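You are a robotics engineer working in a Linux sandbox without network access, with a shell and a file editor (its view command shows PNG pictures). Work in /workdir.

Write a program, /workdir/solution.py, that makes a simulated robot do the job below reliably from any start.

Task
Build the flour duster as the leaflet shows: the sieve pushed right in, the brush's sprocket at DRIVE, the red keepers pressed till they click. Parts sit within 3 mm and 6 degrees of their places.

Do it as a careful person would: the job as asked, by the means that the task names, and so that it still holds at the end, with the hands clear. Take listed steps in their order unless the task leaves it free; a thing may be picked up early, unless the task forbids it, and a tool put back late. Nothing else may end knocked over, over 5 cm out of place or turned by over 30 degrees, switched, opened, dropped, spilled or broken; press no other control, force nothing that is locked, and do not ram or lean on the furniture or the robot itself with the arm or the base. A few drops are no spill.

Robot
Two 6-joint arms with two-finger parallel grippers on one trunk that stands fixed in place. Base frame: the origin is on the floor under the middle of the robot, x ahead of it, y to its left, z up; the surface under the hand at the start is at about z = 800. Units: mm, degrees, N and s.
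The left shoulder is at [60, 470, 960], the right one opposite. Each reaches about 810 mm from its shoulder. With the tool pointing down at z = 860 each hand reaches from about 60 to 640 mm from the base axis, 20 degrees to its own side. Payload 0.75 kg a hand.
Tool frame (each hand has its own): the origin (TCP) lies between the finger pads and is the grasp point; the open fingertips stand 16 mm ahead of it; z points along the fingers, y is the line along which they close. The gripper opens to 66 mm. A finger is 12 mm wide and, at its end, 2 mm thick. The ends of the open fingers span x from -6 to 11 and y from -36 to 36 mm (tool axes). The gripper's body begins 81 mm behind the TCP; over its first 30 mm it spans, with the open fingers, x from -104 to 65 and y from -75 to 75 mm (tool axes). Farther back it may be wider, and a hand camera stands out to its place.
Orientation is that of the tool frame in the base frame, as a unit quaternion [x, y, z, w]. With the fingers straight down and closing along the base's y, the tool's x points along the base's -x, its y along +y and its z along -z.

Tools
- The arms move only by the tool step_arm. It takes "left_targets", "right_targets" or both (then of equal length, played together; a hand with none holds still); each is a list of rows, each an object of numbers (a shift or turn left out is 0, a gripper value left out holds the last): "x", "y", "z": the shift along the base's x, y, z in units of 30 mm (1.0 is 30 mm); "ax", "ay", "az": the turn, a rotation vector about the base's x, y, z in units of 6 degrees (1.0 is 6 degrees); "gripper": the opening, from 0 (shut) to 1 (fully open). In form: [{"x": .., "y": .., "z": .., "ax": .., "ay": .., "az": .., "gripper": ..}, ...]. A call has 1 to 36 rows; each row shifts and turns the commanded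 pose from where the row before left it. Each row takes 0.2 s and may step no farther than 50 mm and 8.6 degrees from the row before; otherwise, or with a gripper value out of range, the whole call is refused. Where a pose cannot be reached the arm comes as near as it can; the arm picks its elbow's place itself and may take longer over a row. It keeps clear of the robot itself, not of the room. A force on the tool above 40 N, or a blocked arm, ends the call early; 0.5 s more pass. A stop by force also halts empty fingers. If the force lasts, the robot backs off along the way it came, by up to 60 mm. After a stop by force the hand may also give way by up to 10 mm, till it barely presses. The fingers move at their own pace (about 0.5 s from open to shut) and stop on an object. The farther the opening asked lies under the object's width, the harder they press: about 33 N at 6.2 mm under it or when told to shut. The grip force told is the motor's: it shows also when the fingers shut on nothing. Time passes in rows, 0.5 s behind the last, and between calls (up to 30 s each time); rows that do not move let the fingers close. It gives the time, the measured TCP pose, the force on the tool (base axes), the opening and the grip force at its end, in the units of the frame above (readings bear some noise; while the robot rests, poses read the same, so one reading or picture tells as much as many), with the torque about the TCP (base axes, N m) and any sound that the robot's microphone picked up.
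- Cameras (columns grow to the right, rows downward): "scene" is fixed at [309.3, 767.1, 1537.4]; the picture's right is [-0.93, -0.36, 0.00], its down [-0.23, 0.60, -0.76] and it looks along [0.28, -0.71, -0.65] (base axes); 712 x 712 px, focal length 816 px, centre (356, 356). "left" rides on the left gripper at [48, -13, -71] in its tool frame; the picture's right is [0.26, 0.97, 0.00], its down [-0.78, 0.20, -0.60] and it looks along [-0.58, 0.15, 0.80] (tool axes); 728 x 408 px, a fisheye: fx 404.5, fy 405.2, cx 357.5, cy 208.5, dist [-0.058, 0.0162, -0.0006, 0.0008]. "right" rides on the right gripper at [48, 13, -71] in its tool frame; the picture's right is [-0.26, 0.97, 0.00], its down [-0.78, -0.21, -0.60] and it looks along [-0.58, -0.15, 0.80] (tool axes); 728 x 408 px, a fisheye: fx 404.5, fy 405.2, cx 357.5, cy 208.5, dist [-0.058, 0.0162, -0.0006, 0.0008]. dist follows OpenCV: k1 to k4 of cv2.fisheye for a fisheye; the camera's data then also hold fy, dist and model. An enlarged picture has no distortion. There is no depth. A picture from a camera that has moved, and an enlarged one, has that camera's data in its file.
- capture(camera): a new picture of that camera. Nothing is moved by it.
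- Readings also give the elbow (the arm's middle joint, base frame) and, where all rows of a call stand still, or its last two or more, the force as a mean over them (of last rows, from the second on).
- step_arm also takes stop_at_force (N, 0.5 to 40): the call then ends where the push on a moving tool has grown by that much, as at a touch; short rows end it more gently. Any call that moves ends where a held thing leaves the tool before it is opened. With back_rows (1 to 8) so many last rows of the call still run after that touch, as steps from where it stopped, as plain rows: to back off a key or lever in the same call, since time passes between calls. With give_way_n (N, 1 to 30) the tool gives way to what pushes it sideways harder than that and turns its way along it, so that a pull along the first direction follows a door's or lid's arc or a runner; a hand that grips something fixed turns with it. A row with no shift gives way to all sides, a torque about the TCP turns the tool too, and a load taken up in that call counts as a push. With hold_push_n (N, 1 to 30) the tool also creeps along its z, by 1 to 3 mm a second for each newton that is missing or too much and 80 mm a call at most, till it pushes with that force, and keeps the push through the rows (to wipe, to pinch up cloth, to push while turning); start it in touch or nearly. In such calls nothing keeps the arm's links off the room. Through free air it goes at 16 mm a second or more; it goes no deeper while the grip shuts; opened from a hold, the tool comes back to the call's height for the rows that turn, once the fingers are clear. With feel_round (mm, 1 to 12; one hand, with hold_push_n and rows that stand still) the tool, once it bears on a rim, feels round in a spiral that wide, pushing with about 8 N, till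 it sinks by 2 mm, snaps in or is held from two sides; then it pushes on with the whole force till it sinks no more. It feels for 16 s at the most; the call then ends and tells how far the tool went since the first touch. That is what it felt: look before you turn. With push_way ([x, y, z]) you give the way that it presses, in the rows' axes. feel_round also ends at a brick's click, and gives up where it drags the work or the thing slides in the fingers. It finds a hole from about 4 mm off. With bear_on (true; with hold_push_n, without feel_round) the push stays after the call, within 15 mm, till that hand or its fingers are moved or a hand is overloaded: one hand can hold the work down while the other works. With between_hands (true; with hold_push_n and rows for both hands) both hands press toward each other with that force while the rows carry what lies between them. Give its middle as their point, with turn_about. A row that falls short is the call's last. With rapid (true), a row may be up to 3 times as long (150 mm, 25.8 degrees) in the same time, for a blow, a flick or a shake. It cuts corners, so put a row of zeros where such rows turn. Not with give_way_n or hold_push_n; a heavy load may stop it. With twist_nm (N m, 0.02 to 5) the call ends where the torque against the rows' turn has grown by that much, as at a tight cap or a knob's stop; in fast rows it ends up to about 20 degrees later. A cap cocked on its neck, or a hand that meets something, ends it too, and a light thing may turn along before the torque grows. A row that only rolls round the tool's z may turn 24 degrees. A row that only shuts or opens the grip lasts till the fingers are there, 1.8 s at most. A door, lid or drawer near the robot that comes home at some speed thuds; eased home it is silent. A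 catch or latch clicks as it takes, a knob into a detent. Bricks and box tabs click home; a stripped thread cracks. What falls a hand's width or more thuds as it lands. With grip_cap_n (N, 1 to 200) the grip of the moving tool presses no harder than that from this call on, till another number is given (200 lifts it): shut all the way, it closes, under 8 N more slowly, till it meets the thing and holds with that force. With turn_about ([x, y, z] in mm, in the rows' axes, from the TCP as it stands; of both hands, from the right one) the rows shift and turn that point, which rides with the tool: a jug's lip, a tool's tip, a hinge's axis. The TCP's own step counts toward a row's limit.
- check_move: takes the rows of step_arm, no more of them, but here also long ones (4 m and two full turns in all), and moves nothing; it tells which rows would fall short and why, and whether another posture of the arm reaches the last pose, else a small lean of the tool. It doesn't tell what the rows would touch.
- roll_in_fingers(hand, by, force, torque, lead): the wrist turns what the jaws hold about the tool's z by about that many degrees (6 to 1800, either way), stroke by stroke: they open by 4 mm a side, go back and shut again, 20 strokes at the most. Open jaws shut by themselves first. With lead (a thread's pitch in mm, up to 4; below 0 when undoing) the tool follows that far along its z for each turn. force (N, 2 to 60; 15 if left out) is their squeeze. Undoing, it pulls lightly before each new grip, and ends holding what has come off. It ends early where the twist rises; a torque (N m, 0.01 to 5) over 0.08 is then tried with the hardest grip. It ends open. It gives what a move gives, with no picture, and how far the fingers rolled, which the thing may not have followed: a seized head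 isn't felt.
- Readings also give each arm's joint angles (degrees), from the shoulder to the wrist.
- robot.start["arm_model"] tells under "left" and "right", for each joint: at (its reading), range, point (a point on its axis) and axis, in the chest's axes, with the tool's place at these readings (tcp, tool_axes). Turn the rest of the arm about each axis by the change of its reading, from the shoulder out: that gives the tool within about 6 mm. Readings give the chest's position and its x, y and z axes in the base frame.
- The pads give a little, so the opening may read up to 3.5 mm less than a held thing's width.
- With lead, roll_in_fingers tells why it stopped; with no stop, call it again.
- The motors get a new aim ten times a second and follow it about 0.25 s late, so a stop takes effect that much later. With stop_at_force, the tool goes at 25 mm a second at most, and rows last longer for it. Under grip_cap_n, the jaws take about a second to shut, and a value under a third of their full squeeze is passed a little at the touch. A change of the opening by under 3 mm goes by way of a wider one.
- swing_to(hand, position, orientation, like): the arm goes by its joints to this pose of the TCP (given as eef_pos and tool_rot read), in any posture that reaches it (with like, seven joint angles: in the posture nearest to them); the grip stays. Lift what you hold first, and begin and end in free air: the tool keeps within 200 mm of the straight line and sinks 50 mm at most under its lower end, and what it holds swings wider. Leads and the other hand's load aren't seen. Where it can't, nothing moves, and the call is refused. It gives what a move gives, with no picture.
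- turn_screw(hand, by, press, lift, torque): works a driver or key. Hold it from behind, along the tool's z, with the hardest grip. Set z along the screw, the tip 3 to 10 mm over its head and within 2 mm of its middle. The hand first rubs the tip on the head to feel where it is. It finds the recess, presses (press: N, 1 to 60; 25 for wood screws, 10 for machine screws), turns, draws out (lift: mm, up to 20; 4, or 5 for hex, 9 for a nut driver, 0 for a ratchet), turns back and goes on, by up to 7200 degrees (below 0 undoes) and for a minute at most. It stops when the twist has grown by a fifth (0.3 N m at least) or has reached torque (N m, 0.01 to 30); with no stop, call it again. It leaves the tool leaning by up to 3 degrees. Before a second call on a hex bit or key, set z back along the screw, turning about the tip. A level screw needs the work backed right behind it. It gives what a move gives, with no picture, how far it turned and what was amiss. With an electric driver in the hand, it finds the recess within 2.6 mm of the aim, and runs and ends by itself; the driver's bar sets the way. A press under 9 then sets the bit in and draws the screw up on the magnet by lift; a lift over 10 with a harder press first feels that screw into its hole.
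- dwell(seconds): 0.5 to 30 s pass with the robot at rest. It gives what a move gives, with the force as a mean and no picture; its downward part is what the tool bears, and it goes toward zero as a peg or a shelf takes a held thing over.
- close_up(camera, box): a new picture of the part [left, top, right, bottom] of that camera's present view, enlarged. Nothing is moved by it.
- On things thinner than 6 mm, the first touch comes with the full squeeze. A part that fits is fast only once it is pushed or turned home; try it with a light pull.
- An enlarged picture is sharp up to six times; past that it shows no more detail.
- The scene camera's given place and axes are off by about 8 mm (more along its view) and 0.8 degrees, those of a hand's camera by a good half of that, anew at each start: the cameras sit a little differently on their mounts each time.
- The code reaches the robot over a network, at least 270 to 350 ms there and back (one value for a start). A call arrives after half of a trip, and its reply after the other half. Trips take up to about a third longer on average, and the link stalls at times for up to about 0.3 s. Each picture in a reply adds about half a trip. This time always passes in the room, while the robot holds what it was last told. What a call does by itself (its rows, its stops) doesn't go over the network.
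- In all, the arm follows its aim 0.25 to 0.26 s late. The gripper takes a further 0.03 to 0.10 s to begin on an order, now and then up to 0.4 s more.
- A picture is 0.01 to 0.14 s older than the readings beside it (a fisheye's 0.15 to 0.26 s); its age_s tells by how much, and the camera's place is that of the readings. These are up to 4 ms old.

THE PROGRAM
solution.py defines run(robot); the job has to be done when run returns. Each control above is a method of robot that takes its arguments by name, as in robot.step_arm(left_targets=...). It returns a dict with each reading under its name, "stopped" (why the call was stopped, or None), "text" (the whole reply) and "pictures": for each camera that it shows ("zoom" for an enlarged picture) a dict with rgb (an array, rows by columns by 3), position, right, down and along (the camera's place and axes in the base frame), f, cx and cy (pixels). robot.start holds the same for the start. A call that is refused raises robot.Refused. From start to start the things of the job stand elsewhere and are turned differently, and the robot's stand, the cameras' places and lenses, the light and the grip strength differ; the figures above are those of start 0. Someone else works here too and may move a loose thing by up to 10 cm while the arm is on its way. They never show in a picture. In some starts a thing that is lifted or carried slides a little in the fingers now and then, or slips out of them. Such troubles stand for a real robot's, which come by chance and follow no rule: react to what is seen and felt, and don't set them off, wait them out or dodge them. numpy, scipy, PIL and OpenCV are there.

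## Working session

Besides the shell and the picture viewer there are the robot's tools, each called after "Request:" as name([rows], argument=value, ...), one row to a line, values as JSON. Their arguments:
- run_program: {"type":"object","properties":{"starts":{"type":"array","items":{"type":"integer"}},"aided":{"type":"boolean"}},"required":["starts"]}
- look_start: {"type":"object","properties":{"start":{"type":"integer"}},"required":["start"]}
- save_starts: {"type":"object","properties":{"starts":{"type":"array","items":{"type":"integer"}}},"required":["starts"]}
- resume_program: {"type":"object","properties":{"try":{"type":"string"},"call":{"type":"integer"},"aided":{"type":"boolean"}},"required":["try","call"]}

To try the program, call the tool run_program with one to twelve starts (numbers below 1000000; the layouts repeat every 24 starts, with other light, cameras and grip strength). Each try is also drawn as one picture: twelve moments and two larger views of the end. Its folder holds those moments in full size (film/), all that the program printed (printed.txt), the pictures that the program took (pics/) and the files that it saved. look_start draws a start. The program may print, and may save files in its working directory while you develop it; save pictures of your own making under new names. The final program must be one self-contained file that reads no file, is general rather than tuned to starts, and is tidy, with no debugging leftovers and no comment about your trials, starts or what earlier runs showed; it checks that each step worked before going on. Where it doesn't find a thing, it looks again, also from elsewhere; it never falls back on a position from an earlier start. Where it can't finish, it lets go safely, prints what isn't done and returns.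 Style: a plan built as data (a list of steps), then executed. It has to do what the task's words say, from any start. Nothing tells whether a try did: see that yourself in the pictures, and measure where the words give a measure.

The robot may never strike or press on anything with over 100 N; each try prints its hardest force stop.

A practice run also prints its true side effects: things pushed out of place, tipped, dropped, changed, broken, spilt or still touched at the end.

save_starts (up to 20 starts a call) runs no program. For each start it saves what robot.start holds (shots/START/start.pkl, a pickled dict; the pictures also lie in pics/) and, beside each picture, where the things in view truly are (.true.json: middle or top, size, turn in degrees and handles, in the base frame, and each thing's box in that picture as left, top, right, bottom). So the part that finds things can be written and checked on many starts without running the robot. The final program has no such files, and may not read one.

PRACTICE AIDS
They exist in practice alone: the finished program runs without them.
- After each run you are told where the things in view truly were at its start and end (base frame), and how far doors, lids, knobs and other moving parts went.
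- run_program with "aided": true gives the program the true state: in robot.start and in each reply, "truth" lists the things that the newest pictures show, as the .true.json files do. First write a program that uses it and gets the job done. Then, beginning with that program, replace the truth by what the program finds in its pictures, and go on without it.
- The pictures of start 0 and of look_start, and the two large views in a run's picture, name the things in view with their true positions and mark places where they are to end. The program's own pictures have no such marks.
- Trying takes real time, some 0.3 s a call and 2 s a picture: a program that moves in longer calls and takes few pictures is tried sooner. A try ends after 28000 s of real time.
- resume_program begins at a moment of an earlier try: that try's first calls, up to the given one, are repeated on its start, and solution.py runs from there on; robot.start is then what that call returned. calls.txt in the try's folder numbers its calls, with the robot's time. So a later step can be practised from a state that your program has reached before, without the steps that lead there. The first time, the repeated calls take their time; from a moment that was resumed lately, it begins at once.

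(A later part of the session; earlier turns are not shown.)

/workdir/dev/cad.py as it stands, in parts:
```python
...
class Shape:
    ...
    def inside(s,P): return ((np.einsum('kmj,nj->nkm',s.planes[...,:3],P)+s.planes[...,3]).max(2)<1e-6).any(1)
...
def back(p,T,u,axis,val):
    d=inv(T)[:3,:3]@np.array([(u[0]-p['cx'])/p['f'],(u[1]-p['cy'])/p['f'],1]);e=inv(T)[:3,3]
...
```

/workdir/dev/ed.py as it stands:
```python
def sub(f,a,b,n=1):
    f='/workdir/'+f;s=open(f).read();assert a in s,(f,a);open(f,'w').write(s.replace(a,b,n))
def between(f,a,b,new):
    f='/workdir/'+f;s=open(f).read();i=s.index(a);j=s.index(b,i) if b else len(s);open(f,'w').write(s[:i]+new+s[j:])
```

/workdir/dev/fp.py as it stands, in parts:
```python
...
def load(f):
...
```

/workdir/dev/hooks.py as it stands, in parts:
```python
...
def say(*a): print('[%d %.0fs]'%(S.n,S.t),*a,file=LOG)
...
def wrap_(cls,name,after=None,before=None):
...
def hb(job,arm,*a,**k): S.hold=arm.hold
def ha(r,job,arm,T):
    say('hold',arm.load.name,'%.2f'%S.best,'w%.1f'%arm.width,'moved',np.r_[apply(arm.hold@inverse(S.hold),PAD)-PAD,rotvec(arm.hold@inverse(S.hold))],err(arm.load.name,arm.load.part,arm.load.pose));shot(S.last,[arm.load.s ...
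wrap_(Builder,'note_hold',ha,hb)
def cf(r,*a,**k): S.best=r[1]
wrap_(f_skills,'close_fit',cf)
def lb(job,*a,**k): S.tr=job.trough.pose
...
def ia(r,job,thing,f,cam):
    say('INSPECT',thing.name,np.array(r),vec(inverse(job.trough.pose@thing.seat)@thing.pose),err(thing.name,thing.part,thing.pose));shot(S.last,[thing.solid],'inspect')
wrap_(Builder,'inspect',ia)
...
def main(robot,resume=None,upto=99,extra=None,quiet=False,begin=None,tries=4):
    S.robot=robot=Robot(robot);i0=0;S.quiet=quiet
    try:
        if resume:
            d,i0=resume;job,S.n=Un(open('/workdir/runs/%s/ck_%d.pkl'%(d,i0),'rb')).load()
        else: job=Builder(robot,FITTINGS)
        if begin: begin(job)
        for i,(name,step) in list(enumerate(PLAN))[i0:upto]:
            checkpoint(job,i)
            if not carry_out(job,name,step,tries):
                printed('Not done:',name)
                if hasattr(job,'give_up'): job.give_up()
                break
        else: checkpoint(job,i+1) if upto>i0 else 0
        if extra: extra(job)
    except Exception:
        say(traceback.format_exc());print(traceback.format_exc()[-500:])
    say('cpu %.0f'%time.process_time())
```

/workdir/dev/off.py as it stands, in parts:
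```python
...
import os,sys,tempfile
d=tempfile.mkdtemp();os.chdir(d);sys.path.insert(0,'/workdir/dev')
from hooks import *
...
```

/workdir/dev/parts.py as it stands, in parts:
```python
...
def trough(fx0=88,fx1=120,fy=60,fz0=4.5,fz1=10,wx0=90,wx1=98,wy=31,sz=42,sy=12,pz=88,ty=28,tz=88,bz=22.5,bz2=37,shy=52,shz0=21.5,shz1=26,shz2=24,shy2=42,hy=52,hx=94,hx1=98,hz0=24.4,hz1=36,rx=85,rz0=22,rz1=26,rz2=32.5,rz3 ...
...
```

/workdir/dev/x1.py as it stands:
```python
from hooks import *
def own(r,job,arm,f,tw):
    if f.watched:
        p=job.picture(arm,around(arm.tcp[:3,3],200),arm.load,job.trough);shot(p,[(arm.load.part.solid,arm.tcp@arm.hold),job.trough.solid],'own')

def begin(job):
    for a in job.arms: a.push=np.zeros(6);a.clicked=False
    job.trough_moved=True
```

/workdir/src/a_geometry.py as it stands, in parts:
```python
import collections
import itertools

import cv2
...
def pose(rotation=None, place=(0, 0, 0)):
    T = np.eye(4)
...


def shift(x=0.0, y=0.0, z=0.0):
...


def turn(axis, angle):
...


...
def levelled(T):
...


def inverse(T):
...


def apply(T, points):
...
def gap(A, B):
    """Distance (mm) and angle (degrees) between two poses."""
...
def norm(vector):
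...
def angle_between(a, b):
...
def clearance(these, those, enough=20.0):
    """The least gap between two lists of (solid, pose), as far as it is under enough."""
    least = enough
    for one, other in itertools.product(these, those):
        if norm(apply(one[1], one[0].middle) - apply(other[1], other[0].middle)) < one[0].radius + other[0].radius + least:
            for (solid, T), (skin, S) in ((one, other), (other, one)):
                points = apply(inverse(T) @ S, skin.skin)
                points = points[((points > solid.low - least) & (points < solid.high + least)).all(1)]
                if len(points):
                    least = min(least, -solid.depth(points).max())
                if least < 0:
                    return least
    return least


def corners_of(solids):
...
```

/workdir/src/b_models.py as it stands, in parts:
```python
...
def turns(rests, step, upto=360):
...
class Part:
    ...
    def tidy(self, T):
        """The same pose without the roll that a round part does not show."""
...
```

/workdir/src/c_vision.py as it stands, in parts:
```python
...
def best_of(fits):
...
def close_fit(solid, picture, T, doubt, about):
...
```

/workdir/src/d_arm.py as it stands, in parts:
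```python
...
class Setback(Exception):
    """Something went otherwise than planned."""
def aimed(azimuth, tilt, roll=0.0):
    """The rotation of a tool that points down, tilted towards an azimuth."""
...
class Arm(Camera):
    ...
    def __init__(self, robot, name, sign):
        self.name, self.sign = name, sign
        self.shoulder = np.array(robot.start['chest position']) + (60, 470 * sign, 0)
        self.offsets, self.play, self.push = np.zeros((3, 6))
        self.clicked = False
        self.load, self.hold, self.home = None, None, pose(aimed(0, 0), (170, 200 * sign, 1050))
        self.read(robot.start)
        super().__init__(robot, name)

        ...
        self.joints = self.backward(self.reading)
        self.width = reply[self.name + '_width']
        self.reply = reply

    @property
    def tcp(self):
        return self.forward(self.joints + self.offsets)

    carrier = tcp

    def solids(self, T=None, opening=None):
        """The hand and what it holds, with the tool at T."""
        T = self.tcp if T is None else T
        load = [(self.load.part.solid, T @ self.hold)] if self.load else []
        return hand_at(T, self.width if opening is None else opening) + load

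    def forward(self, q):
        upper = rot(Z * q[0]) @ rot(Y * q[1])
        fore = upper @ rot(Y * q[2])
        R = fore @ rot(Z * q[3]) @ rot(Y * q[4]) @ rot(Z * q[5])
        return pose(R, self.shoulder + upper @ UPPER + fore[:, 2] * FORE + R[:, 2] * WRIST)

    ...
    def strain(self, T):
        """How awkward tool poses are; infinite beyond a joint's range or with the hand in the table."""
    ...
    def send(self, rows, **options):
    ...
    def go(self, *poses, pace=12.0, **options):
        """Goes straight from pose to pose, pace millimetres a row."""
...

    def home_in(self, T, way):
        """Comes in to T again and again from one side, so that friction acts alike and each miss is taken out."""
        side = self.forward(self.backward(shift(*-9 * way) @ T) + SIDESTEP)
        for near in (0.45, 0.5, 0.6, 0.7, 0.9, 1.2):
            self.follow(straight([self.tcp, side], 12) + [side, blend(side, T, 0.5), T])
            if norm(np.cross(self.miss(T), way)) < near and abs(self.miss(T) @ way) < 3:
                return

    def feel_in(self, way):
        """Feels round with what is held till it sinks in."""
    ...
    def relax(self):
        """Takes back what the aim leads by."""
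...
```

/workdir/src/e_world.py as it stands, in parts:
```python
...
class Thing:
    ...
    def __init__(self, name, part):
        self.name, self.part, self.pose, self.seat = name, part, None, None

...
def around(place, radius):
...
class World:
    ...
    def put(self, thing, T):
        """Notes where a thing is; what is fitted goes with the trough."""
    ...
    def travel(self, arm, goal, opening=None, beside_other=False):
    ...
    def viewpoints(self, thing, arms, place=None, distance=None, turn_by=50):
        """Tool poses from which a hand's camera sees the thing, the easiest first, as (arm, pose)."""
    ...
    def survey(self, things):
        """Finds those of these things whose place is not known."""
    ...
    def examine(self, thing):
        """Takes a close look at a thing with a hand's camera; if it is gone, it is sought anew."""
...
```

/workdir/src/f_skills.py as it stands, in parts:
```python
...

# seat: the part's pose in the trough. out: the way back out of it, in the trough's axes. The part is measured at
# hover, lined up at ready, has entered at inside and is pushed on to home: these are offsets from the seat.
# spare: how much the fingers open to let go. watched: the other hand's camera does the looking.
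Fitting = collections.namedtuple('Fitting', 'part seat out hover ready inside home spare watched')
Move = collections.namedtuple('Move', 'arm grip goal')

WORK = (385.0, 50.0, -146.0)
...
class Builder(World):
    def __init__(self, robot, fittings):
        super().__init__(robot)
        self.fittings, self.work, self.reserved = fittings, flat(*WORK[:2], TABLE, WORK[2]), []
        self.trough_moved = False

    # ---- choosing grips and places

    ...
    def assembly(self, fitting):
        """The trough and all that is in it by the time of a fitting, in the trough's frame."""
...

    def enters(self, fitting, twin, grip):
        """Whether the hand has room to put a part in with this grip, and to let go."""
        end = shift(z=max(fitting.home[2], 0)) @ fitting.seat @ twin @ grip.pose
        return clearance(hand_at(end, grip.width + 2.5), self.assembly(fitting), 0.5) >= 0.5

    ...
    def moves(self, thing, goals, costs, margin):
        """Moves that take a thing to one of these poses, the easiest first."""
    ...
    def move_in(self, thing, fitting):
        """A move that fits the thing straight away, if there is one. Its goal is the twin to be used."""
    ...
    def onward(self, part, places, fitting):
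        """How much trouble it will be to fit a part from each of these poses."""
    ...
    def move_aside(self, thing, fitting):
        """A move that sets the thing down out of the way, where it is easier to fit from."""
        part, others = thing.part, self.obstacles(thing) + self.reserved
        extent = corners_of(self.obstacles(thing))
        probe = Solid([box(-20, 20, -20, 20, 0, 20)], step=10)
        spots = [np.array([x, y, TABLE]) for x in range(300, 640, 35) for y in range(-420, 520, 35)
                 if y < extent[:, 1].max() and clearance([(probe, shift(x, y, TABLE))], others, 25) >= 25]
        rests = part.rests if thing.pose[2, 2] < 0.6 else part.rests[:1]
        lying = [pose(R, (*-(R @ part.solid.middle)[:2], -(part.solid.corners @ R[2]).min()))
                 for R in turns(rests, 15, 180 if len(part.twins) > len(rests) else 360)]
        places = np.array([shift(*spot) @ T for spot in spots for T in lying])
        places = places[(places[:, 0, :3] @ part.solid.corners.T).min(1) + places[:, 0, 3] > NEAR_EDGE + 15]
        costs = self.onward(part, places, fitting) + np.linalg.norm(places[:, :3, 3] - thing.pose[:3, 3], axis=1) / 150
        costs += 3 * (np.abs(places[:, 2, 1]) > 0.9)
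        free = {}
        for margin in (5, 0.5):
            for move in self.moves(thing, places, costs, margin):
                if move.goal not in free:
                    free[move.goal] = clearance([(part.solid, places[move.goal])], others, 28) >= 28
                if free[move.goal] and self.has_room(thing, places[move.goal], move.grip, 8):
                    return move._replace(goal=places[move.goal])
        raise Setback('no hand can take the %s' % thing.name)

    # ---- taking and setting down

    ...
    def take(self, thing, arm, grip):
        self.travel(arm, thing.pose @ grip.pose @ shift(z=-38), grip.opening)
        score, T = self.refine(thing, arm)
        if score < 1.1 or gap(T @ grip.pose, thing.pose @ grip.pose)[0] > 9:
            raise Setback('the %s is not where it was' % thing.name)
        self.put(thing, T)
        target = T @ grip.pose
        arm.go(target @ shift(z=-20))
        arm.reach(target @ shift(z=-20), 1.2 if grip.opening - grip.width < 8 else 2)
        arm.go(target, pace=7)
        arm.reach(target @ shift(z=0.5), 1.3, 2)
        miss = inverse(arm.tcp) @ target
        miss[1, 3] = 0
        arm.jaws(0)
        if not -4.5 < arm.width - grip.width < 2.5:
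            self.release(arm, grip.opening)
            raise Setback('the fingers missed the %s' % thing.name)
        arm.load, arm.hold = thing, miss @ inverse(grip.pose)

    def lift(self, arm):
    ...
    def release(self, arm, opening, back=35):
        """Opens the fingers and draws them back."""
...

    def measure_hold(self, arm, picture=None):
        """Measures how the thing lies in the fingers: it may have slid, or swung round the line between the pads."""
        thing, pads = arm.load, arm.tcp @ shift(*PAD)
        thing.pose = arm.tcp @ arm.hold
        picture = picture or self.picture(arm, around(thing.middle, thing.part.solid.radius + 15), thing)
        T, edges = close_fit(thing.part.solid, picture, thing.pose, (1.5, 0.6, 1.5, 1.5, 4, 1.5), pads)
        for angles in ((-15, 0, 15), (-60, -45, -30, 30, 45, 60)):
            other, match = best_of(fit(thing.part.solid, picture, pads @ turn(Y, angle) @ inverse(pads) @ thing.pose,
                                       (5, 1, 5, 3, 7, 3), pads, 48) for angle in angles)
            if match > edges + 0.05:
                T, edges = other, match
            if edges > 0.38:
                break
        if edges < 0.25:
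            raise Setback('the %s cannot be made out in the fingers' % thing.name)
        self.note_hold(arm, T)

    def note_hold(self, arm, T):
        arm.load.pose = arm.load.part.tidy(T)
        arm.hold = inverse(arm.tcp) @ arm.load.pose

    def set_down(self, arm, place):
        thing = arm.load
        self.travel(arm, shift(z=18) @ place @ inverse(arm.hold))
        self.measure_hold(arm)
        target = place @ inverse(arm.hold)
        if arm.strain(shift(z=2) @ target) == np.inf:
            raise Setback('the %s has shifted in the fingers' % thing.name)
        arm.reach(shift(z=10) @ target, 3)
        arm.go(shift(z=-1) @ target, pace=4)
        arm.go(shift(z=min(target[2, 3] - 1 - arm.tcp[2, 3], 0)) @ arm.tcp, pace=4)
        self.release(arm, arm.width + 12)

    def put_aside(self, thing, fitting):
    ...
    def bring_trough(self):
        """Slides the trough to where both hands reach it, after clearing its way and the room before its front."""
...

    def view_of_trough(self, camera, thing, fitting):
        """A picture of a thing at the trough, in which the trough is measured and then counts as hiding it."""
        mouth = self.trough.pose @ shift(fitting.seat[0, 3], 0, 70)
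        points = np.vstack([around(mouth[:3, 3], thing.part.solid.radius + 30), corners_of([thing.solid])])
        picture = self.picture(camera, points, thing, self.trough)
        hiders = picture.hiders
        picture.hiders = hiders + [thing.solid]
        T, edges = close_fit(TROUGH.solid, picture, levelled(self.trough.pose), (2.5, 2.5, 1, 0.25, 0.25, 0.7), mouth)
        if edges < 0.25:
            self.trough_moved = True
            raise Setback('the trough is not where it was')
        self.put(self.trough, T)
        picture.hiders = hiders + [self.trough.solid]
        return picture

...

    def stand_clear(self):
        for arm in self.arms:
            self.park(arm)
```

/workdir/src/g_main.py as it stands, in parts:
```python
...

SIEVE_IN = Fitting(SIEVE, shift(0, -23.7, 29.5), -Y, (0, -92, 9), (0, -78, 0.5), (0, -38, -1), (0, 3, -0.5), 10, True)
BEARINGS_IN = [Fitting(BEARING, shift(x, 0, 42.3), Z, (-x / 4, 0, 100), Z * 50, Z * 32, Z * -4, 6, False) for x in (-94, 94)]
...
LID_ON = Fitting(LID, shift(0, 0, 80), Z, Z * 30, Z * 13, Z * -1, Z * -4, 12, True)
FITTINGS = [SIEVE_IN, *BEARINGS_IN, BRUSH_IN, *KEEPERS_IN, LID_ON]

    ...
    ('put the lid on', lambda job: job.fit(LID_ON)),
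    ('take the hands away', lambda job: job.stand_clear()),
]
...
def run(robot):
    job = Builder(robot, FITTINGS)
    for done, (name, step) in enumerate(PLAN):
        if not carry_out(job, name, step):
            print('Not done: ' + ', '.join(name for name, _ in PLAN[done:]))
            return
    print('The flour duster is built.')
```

View /workdir/v/a.png

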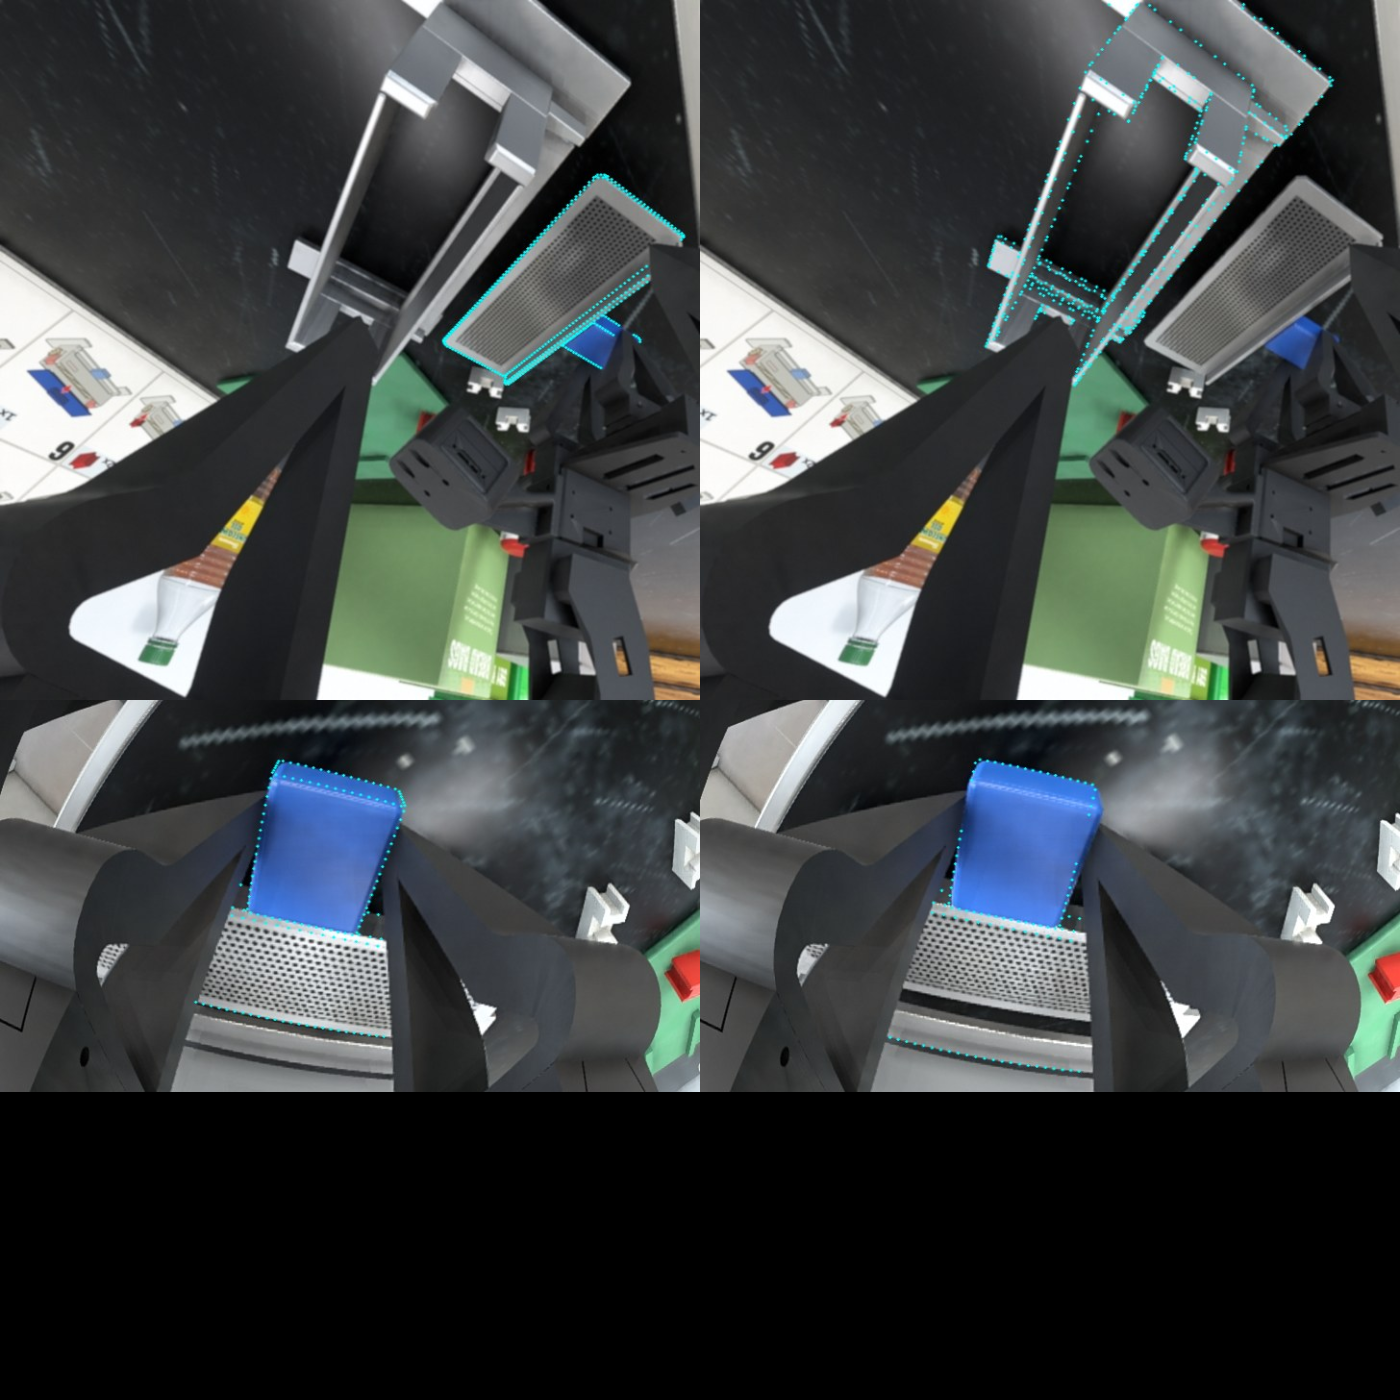

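```bash
cd /workdir/dev; cat > /tmp/e2.py <<'EOF'
import sys; sys.path.insert(0,'/workdir/dev')
from ed import *
F='src/f_skills.py'
between(F,"# seat: the part's pose","Move = coll",'''# seat: the part's pose in the trough. out: the way back out of it, in the trough's axes. The part is measured at
# hover, lined up at ready, has entered after the places of inside and is pushed on to home: these are offsets from
# the seat. slack: how well it must be lined up. spare: how much the fingers open to let go. watched: the other
# hand's camera does the looking.
Fitting = collections.namedtuple('Fitting', 'part seat out hover ready inside home slack spare watched')
''')
sub(F,"""        self.trough_moved = False

    # ---- choosing""","""        self.trough_doubted = False

    # ---- choosing""")
# fallback rest for a held thing
sub(F,"""        lying = [pose(R, (*-(R @ part.solid.middle)[:2], -(part.solid.corners @ R[2]).min()))
                 for R in turns(rests, 15, 180 if len(part.twins) > len(rests) else 360)]
""","""        rotations = turns(rests, 15, 180 if len(part.twins) > len(rests) else 360)
        if fitting is None:
            rotations = turns([thing.pose[:3, :3]], 30)
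        lying = [pose(R, (*-(R @ part.solid.middle)[:2], -(part.solid.corners @ R[2]).min())) for R in rotations]
""")
sub(F,"""        costs = self.onward(part, places, fitting) + np.linalg.norm(places[:, :3, 3] - thing.pose[:3, 3], axis=1) / 150
        costs += 3 * (np.abs(places[:, 2, 1]) > 0.9)
""","""        costs = np.linalg.norm(places[:, :3, 3] - thing.pose[:3, 3], axis=1) / 150 + 3 * (np.abs(places[:, 2, 1]) > 0.9)
        if fitting:
            costs += self.onward(part, places, fitting)
""")
sub(F,'''        """A move that sets the thing down out of the way, where it is easier to fit from."""''',
'''        """A move that sets the thing down out of the way, where it is easier to fit from; with no fitting, just as it is held."""''')
sub(F,"""        raise Setback('no hand can take the %s' % thing.name)

    # ---- taking""","""        if fitting and self.holder(thing):
            return self.move_aside(thing, None)
        raise Setback('no hand can take the %s' % thing.name)

    # ---- taking""")
sub(F,"arm.load, arm.hold = thing, miss @ inverse(grip.pose)","arm.load, arm.hold, arm.gripped, arm.setbacks = thing, miss @ inverse(grip.pose), arm.width, 0")
between(F,"    def measure_hold(","    def note_hold",'''    def measure_hold(self, arm, picture=None, doubt=(1.5, 0.6, 1.5, 1.5, 4, 1.5)):
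        """Measures how the thing lies in the fingers: it may have slid, or swung round the line between the pads.
        Gives whether it could be made out."""
        thing, pads = arm.load, arm.tcp @ shift(*PAD)
        if arm.emptied:
            raise Setback('the %s has slipped out of the fingers' % thing.name)
        thing.pose = arm.tcp @ arm.hold
        picture = picture or self.picture(arm, around(thing.middle, thing.part.solid.radius + 15), thing)
        T, edges = close_fit(thing.part.solid, picture, thing.pose, doubt, pads)
        for angles in ((-15, 0, 15), (-60, -45, -30, 30, 45, 60)):
            other, match = best_of(fit(thing.part.solid, picture, pads @ turn(Y, angle) @ inverse(pads) @ thing.pose,
                                       np.maximum(doubt, (5, 1, 5, 3, 7, 3)), pads, 48) for angle in angles)
            if match > edges + 0.05 + 0.002 * gap(T, other)[1]:
                T, edges = other, match
            if edges > 0.38:
                break
        if edges > 0.25:
            thing.pose = thing.part.tidy(T)
            arm.hold = inverse(arm.tcp) @ thing.pose
        return edges > 0.25

''')
between(F,"    def note_hold","    def set_down","")
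sub(F,"""        self.measure_hold(arm)
        target = place @ inverse(arm.hold)
        if arm.strain(shift(z=2) @ target) == np.inf:
""","""        if arm.setbacks < 4:
            self.measure_hold(arm)
        target = place @ inverse(arm.hold)
        if arm.strain(shift(z=2) @ target) == np.inf:
""")
between(F,"    def view_of_trough","    def stand_clear",'''    def view_of_trough(self, camera, thing, fitting, shoves=(0,)):
        """A picture of a thing at the trough, in which the trough is measured and then counts as hiding it.
        shoves: how far the trough may have been pushed back."""
        mouth = self.trough.pose @ shift(fitting.seat[0, 3], 0, 70)
        points = np.vstack([around(mouth[:3, 3], thing.part.solid.radius + 30), corners_of([thing.solid])])
        picture = self.picture(camera, points, thing, self.trough)
        hiders = picture.hiders
        picture.hiders = hiders + [thing.solid]
        T, edges = best_of(close_fit(TROUGH.solid, picture, levelled(self.trough.pose) @ shift(y=shove),
                                     (2.5, 2.5, 1, 0.25, 0.25, 1.5 if shove else 0.7), mouth) for shove in shoves)
        if edges < 0.25:
            self.trough_doubted = True
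            raise Setback('the trough is not where it was')
        self.put(self.trough, T)
        picture.hiders = hiders + [self.trough.solid]
        return picture

    def tool_at(self, arm, fitting, twin, offset):
        return self.trough.pose @ shift(*offset) @ fitting.seat @ twin @ inverse(arm.hold)

    def watch(self, arms, place, distance, unlike=()):
        """Takes a hand's camera to where it sees a place at the trough, from another side than those poses."""
        for arm, T in self.viewpoints(self.trough, arms, place, distance, 75):
            if all(gap(T, earlier)[1] > 35 for earlier in unlike):
                self.travel(arm, T, beside_other=bool(self.other(arm).load))
                return arm
        raise Setback('no hand finds a place to look from')

    def line_up(self, arm, fitting, twin):
        """Holds a part before its place and measures both in one picture. Gives the camera."""
        thing, camera = arm.load, arm
        for attempt in range(3):
            hover = self.tool_at(arm, fitting, twin, fitting.hover)
            self.travel(arm, hover, beside_other=attempt > 0)
            thing.pose = arm.tcp @ arm.hold
            if fitting.watched and attempt == 0:
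                camera = self.watch([self.other(arm)], (thing.middle + self.trough.middle) / 2, 290)
            doubt = (2.5, 2.5, 2.5, 1.5, 4, 1.5) if fitting.watched else (1.5, 0.6, 1.5, 1.5, 4, 1.5)
            if not self.measure_hold(arm, self.view_of_trough(camera, thing, fitting), doubt):
                raise Setback('the %s cannot be made out in the fingers' % thing.name)
            if (not self.enters(fitting, twin, Grip(inverse(arm.hold), arm.width + 1.3, 0, 0), -1.5 * fitting.watched)
                    or arm.strain(self.tool_at(arm, fitting, twin, fitting.ready)) == np.inf):
                raise Setback('the %s has shifted in the fingers' % thing.name)
            if max(gap(hover, self.tool_at(arm, fitting, twin, fitting.hover))) < 12:
                return camera
        raise Setback('the %s does not lie still in the fingers' % thing.name)

    def enter(self, arm, fitting, twin, camera):
        """Puts the part's tip into its place; if it bears on the rim, it feels its way in."""
        thing, way = arm.load, -self.trough.pose[:3, :3] @ fitting.out
        ready = self.tool_at(arm, fitting, twin, fitting.ready)

        def blocked():
            return arm.miss(self.tool_at(arm, fitting, twin, fitting.inside[-1])) @ way > 7

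        arm.home_in(ready, way, fitting.slack)
        try:
            arm.go(*[shift(*self.trough.pose[:3, :3] @ np.subtract(at, fitting.ready)) @ arm.tcp for at in fitting.inside],
                   pace=5, pressing=True)
            if fitting.part is SIEVE:
                thing.pose = arm.tcp @ arm.hold
                self.view_of_trough(camera, thing, fitting, (0, 8, 16, 24, 32))
            elif blocked():
                arm.feel_in(way)
            if blocked():
                raise Setback('the %s does not go in' % thing.name)
        except Setback:
            arm.go(shift(*way * (arm.miss(ready) @ way - 15)) @ arm.tcp, pace=6)
            raise

    def press_home(self, arm, fitting, twin):
        """Pushes on, harder each time, till the part is home or clicks, and lets go."""
        thing, way = arm.load, -self.trough.pose[:3, :3] @ fitting.out
        home, seated = (self.tool_at(arm, fitting, twin, at) for at in (fitting.home, (0, 0, 0)))
        home, arm.clicked = shift(*way * (arm.miss(home) @ way)) @ arm.tcp, False
        with contextlib.suppress(Setback):
            for _ in range(5 if fitting.part is KEEPER else 3):
                arm.go(home, pace=5, pressing=True)
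                if arm.clicked or fitting.part is not KEEPER and min(arm.miss(seated) @ way, arm.miss(home) @ way - 2) < 0:
                    break
            arm.relax()
        thing.seat, thing.clicked = fitting.seat @ twin, thing.clicked or arm.clicked
        self.release(arm, arm.width + fitting.spare, 50)
        self.put(self.trough, self.trough.pose)

    def inspect(self, thing, fitting, camera):
        """Gives how far a fitted part stands short of its seat, and how far it is off otherwise."""
        picture = self.view_of_trough(camera, thing, fitting, (0, 8, 16) if thing.part is SIEVE else (0,))
        solid, seated = thing.solid
        about = pose(self.trough.pose[:3, :3], thing.middle)
        doubt = np.r_[0.8 + 3 * np.abs(fitting.out), 1.5, 1.5, 1.5]
        T, edges = best_of(close_fit(solid, picture, shift(*about[:3, :3] @ fitting.out * short) @ seated, doubt, about)
                           for short in (0, 7, 14))
        thing.pose = thing.part.tidy(T)
        miss = apply(inverse(about), thing.middle)
        askew = angle_between(T[:3, 0], seated[:3, 0]) * solid.radius / 100
        return miss @ fitting.out, max(norm(np.cross(miss, fitting.out)), askew) if edges > 0.25 else np.inf

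    def insert(self, fitting):
        """Takes a part, if need be by way of the table, and puts it in. Gives the camera that sees it there."""
        spare = [thing for thing in self.things if thing.part is fitting.part and thing.seat is None]
        self.survey(spare)
        thing = max(spare, key=lambda thing: thing.pose[1, 3] + 1000 * bool(self.holder(thing)))
        for _ in range(5):
            holder = self.holder(thing)
            if not holder:
                self.examine(thing)
            move = None if holder and holder.setbacks > 1 else self.move_in(thing, fitting)
            if move:
                arm, grip, twin = move
                if not holder:
                    self.take(thing, arm, grip)
                    self.lift(arm)
                camera = self.line_up(arm, fitting, twin)
                self.enter(arm, fitting, twin, camera)
                self.press_home(arm, fitting, twin)
                return camera
            self.put_aside(thing, fitting)
        raise Setback('the %s cannot be brought into a good grip' % thing.name)

    def press_again(self, thing, fitting):
        twin = inverse(fitting.seat) @ thing.seat
        for arm, grip, _ in self.moves(thing, np.array([self.trough.pose @ thing.seat]), np.zeros(1), 0.5):
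            if self.enters(fitting, twin, grip):
                self.take(thing, arm, grip)
                self.press_home(arm, fitting, twin)
                return
        raise Setback('no hand can press the %s home' % thing.name)

    def occupant(self, fitting):
        return next((thing for thing in self.things if thing.seat is not None and gap(thing.seat, fitting.seat)[0] < 1), None)

    def fit(self, fitting):
        """Puts a part in and makes sure that it sits; a doubt is settled by a look from another side."""
        if self.trough_doubted:
            self.examine(self.trough)
            self.trough_doubted = False
        distance, angle = gap(self.trough.pose, self.work)
        if distance > 35 or angle > 12:
            self.bring_trough()
        camera = None if self.occupant(fitting) else self.insert(fitting)
        thing, views = self.occupant(fitting), []
        for _ in range(3):
            place = apply(self.trough.pose @ thing.seat, thing.part.solid.middle) + 15 * self.trough.pose[:3, :3] @ fitting.out
            camera = camera or self.watch(self.arms, place, 130 + 1.2 * thing.part.solid.radius, views)
            short, aside = self.inspect(thing, fitting, camera)
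            if short < 1.8 and aside < 2.5:
                return
            views, camera = views + [camera.tcp], None
            if len(views) > 1 and aside < 2.5:
                self.press_again(thing, fitting)
                raise Setback('the %s stood %.0f mm short of its seat' % (thing.name, short))
        thing.seat, thing.clicked = None, False
        raise Setback('the %s does not sit in its place' % thing.name)

    def recover(self):
        """After a setback: notes what is still in the fingers, and takes empty hands out of touch."""
        for arm in self.arms:
            with contextlib.suppress(Setback):
                arm.send([{'x': 0.0}])
                if arm.load and arm.emptied:
                    arm.load.pose, arm.load, self.trough_doubted = None, None, True
                elif arm.load:
                    arm.load.pose, arm.setbacks = arm.tcp @ arm.hold, arm.setbacks + 1

    def give_up(self):
        """Sets down what the hands hold and takes them away."""
        for _ in range(3):
            try:
                for arm in self.arms:
                    if arm.load:
                        self.put_aside(arm.load, None)
                return self.stand_clear()
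            except Setback:
                self.recover()

''')
sub(F,"def enters(self, fitting, twin, grip):","def enters(self, fitting, twin, grip, margin=0.5):")
sub(F,"self.assembly(fitting), 0.5) >= 0.5","self.assembly(fitting), 0.5) >= margin")
sub('src/a_geometry.py',"import collections\n","import collections\nimport contextlib\n")
sub('src/a_geometry.py',"""                if least < 0:
                    return least""","""                if least < -2:
                    return least""")
sub('src/e_world.py',"self.name, self.part, self.pose, self.seat = name, part, None, None","self.name, self.part, self.pose, self.seat, self.clicked = name, part, None, None, False")
D='src/d_arm.py'
sub(D,"""        self.clicked = False
        self.load, self.hold, self.home = None, None, pose(aimed(0, 0), (170, 200 * sign, 1050))
""","""        self.home, self.clicked = pose(aimed(0, 0), (170, 200 * sign, 1050)), False
        self.load, self.hold, self.gripped, self.setbacks = None, None, 0.0, 0
""")
sub(D,"""    carrier = tcp
""","""    carrier = tcp

    @property
    def emptied(self):
        return self.width < min(1.5, self.gripped / 2)
""")
sub(D,"def home_in(self, T, way):","def home_in(self, T, way, slack):")
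sub(D,"for near in (0.45, 0.5, 0.6, 0.7, 0.9, 1.2):","for near in slack * np.array([1, 1.1, 1.3, 1.6, 2, 2.7]):")
G='src/g_main.py'
between(G,"SIEVE_IN =","FITTINGS =",'''SIEVE_IN = Fitting(SIEVE, shift(0, -23.7, 29.5), -Y, (0, -92, 10), (0, -75, 6), [(0, -71, -1.5), (0, -42, -1.5)],
                   (0, 3, -0.5), 1.3, 10, True)
BEARINGS_IN = [Fitting(BEARING, shift(x, 0, 42.3), Z, (-x / 4, 0, 100), Z * 50, [Z * 32], Z * -4, 0.45, 6, False)
               for x in (-94, 94)]
BRUSH_IN = Fitting(BRUSH, shift(0, 0, 56.3), Z, Z * 62, Z * 50, [Z * 36], Z * 32, 0.6, 4, True)
KEEPERS_IN = [Fitting(KEEPER, shift(x, 0, 60.5), Z, (-x / 4, 0, 82), Z * 32, [Z * 14], Z * -5, 0.45, 6, False)
              for x in (-94, 94)]
LID_ON = Fitting(LID, shift(0, 0, 80), Z, Z * 30, Z * 13, [Z * -1], Z * -4, 0.6, 12, True)
''')
sub(G,"""    ('take the hands away'""","""    ('check that the sieve is still right in', lambda job: job.fit(SIEVE_IN)),
    ('take the hands away'""")
sub(G,"""            print('Not done: '""","""            job.give_up()
            print('Not done: '""")
H='dev/hooks.py'
sub(H,"def ha(r,job,arm,T):\n    say('hold',arm.load.name,","def ha(r,job,arm,*a,**k):\n    say('hold',arm.load.name,r,")
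sub(H,"wrap_(Builder,'note_hold',ha,hb)","wrap_(Builder,'measure_hold',ha,hb)")
sub(H,"def cf(r,*a,**k): S.best=r[1]\nwrap_(f_skills,'close_fit',cf)","def cf(r,*a,**k): S.best=r[1]\nwrap_(f_skills,'close_fit',cf);wrap_(f_skills,'best_of',cf)")
sub(H,"say('INSPECT',thing.name,np.array(r),","say('INSPECT',thing.name,cam.name,'%.2f'%S.best,np.array(r),")
open('/workdir/dev/x1.py','w').write('''from hooks import *
def begin(job):
    for a in job.arms: a.push=np.zeros(6);a.clicked=False;a.gripped=0;a.setbacks=0
    for t in job.things: t.clicked=False
    job.trough_doubted=True
''')
EOF
python /tmp/e2.py; cd /workdir/src; python -c "import g_main"; grep -n "trough_moved\|note_hold\|viewpoint(" *.py
```

```text
(no output)
```

Request:
resume_program(try="014_start13", call=126, aided=true)

```text
start 13: the program ran to its end; ended at 715 s after 221 calls; force stops 1, the hardest at 40 N; side effects: none; picture: runs/023_start13/film.png
truly, at the start (base frame, mm): flour duster trough middle [666.0, 27.0, 844.0], turned -81.0 degrees; sieve drawer middle [708.0, 380.0, 824.0], turned 96.0 degrees; shaft bearing middle [484.0, 145.0, 809.0], turned -90.0 degrees; shaft bearing middle [486.0, 76.0, 809.0], turned 60.0 degrees; brush roller middle [536.0, -263.0, 833.0], turned -89.0 degrees; duster lid middle [663.0, -313.0, 824.0], turned -83.0 degrees; bearing keeper middle [449.0, 418.0, 813.0], turned -151.0 degrees; bearing keeper middle [540.0, 300.0, 821.0], turned -33.0 degrees; green parts board middle [640.0, 320.0, 808.0], turned -90.0 degrees
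truly, at the end (base frame, mm): flour duster trough middle [395.0, 45.0, 844.0], turned -146.0 degrees; sieve drawer middle [382.0, 65.0, 837.0], turned -146.0 degrees; shaft bearing middle [317.0, -8.0, 851.0], turned -146.0 degrees; shaft bearing middle [473.0, 98.0, 851.0], turned 34.0 degrees; brush roller middle [392.0, 43.0, 856.0], turned -146.0 degrees; duster lid middle [394.0, 50.0, 901.0], turned -147.0 degrees; bearing keeper middle [473.0, 98.0, 874.0], turned -145.0 degrees; bearing keeper middle [317.0, -8.0, 874.0], turned -147.0 degrees
truly, parts that move: dial turns from 0 (shut) to 355 (open) degrees: 0 at the start, 0 to 0 on the way, 0 at the end
push the sieve in: the left arm was stopped: stopped in row 1 (left hand): the force on the tool passed its limit at 40 N (the readings are from after the stop); the commanded pose is now the measured one
lay the brush in: the trough is not where it was
put the lid on: the lid has shifted in the fingers
```

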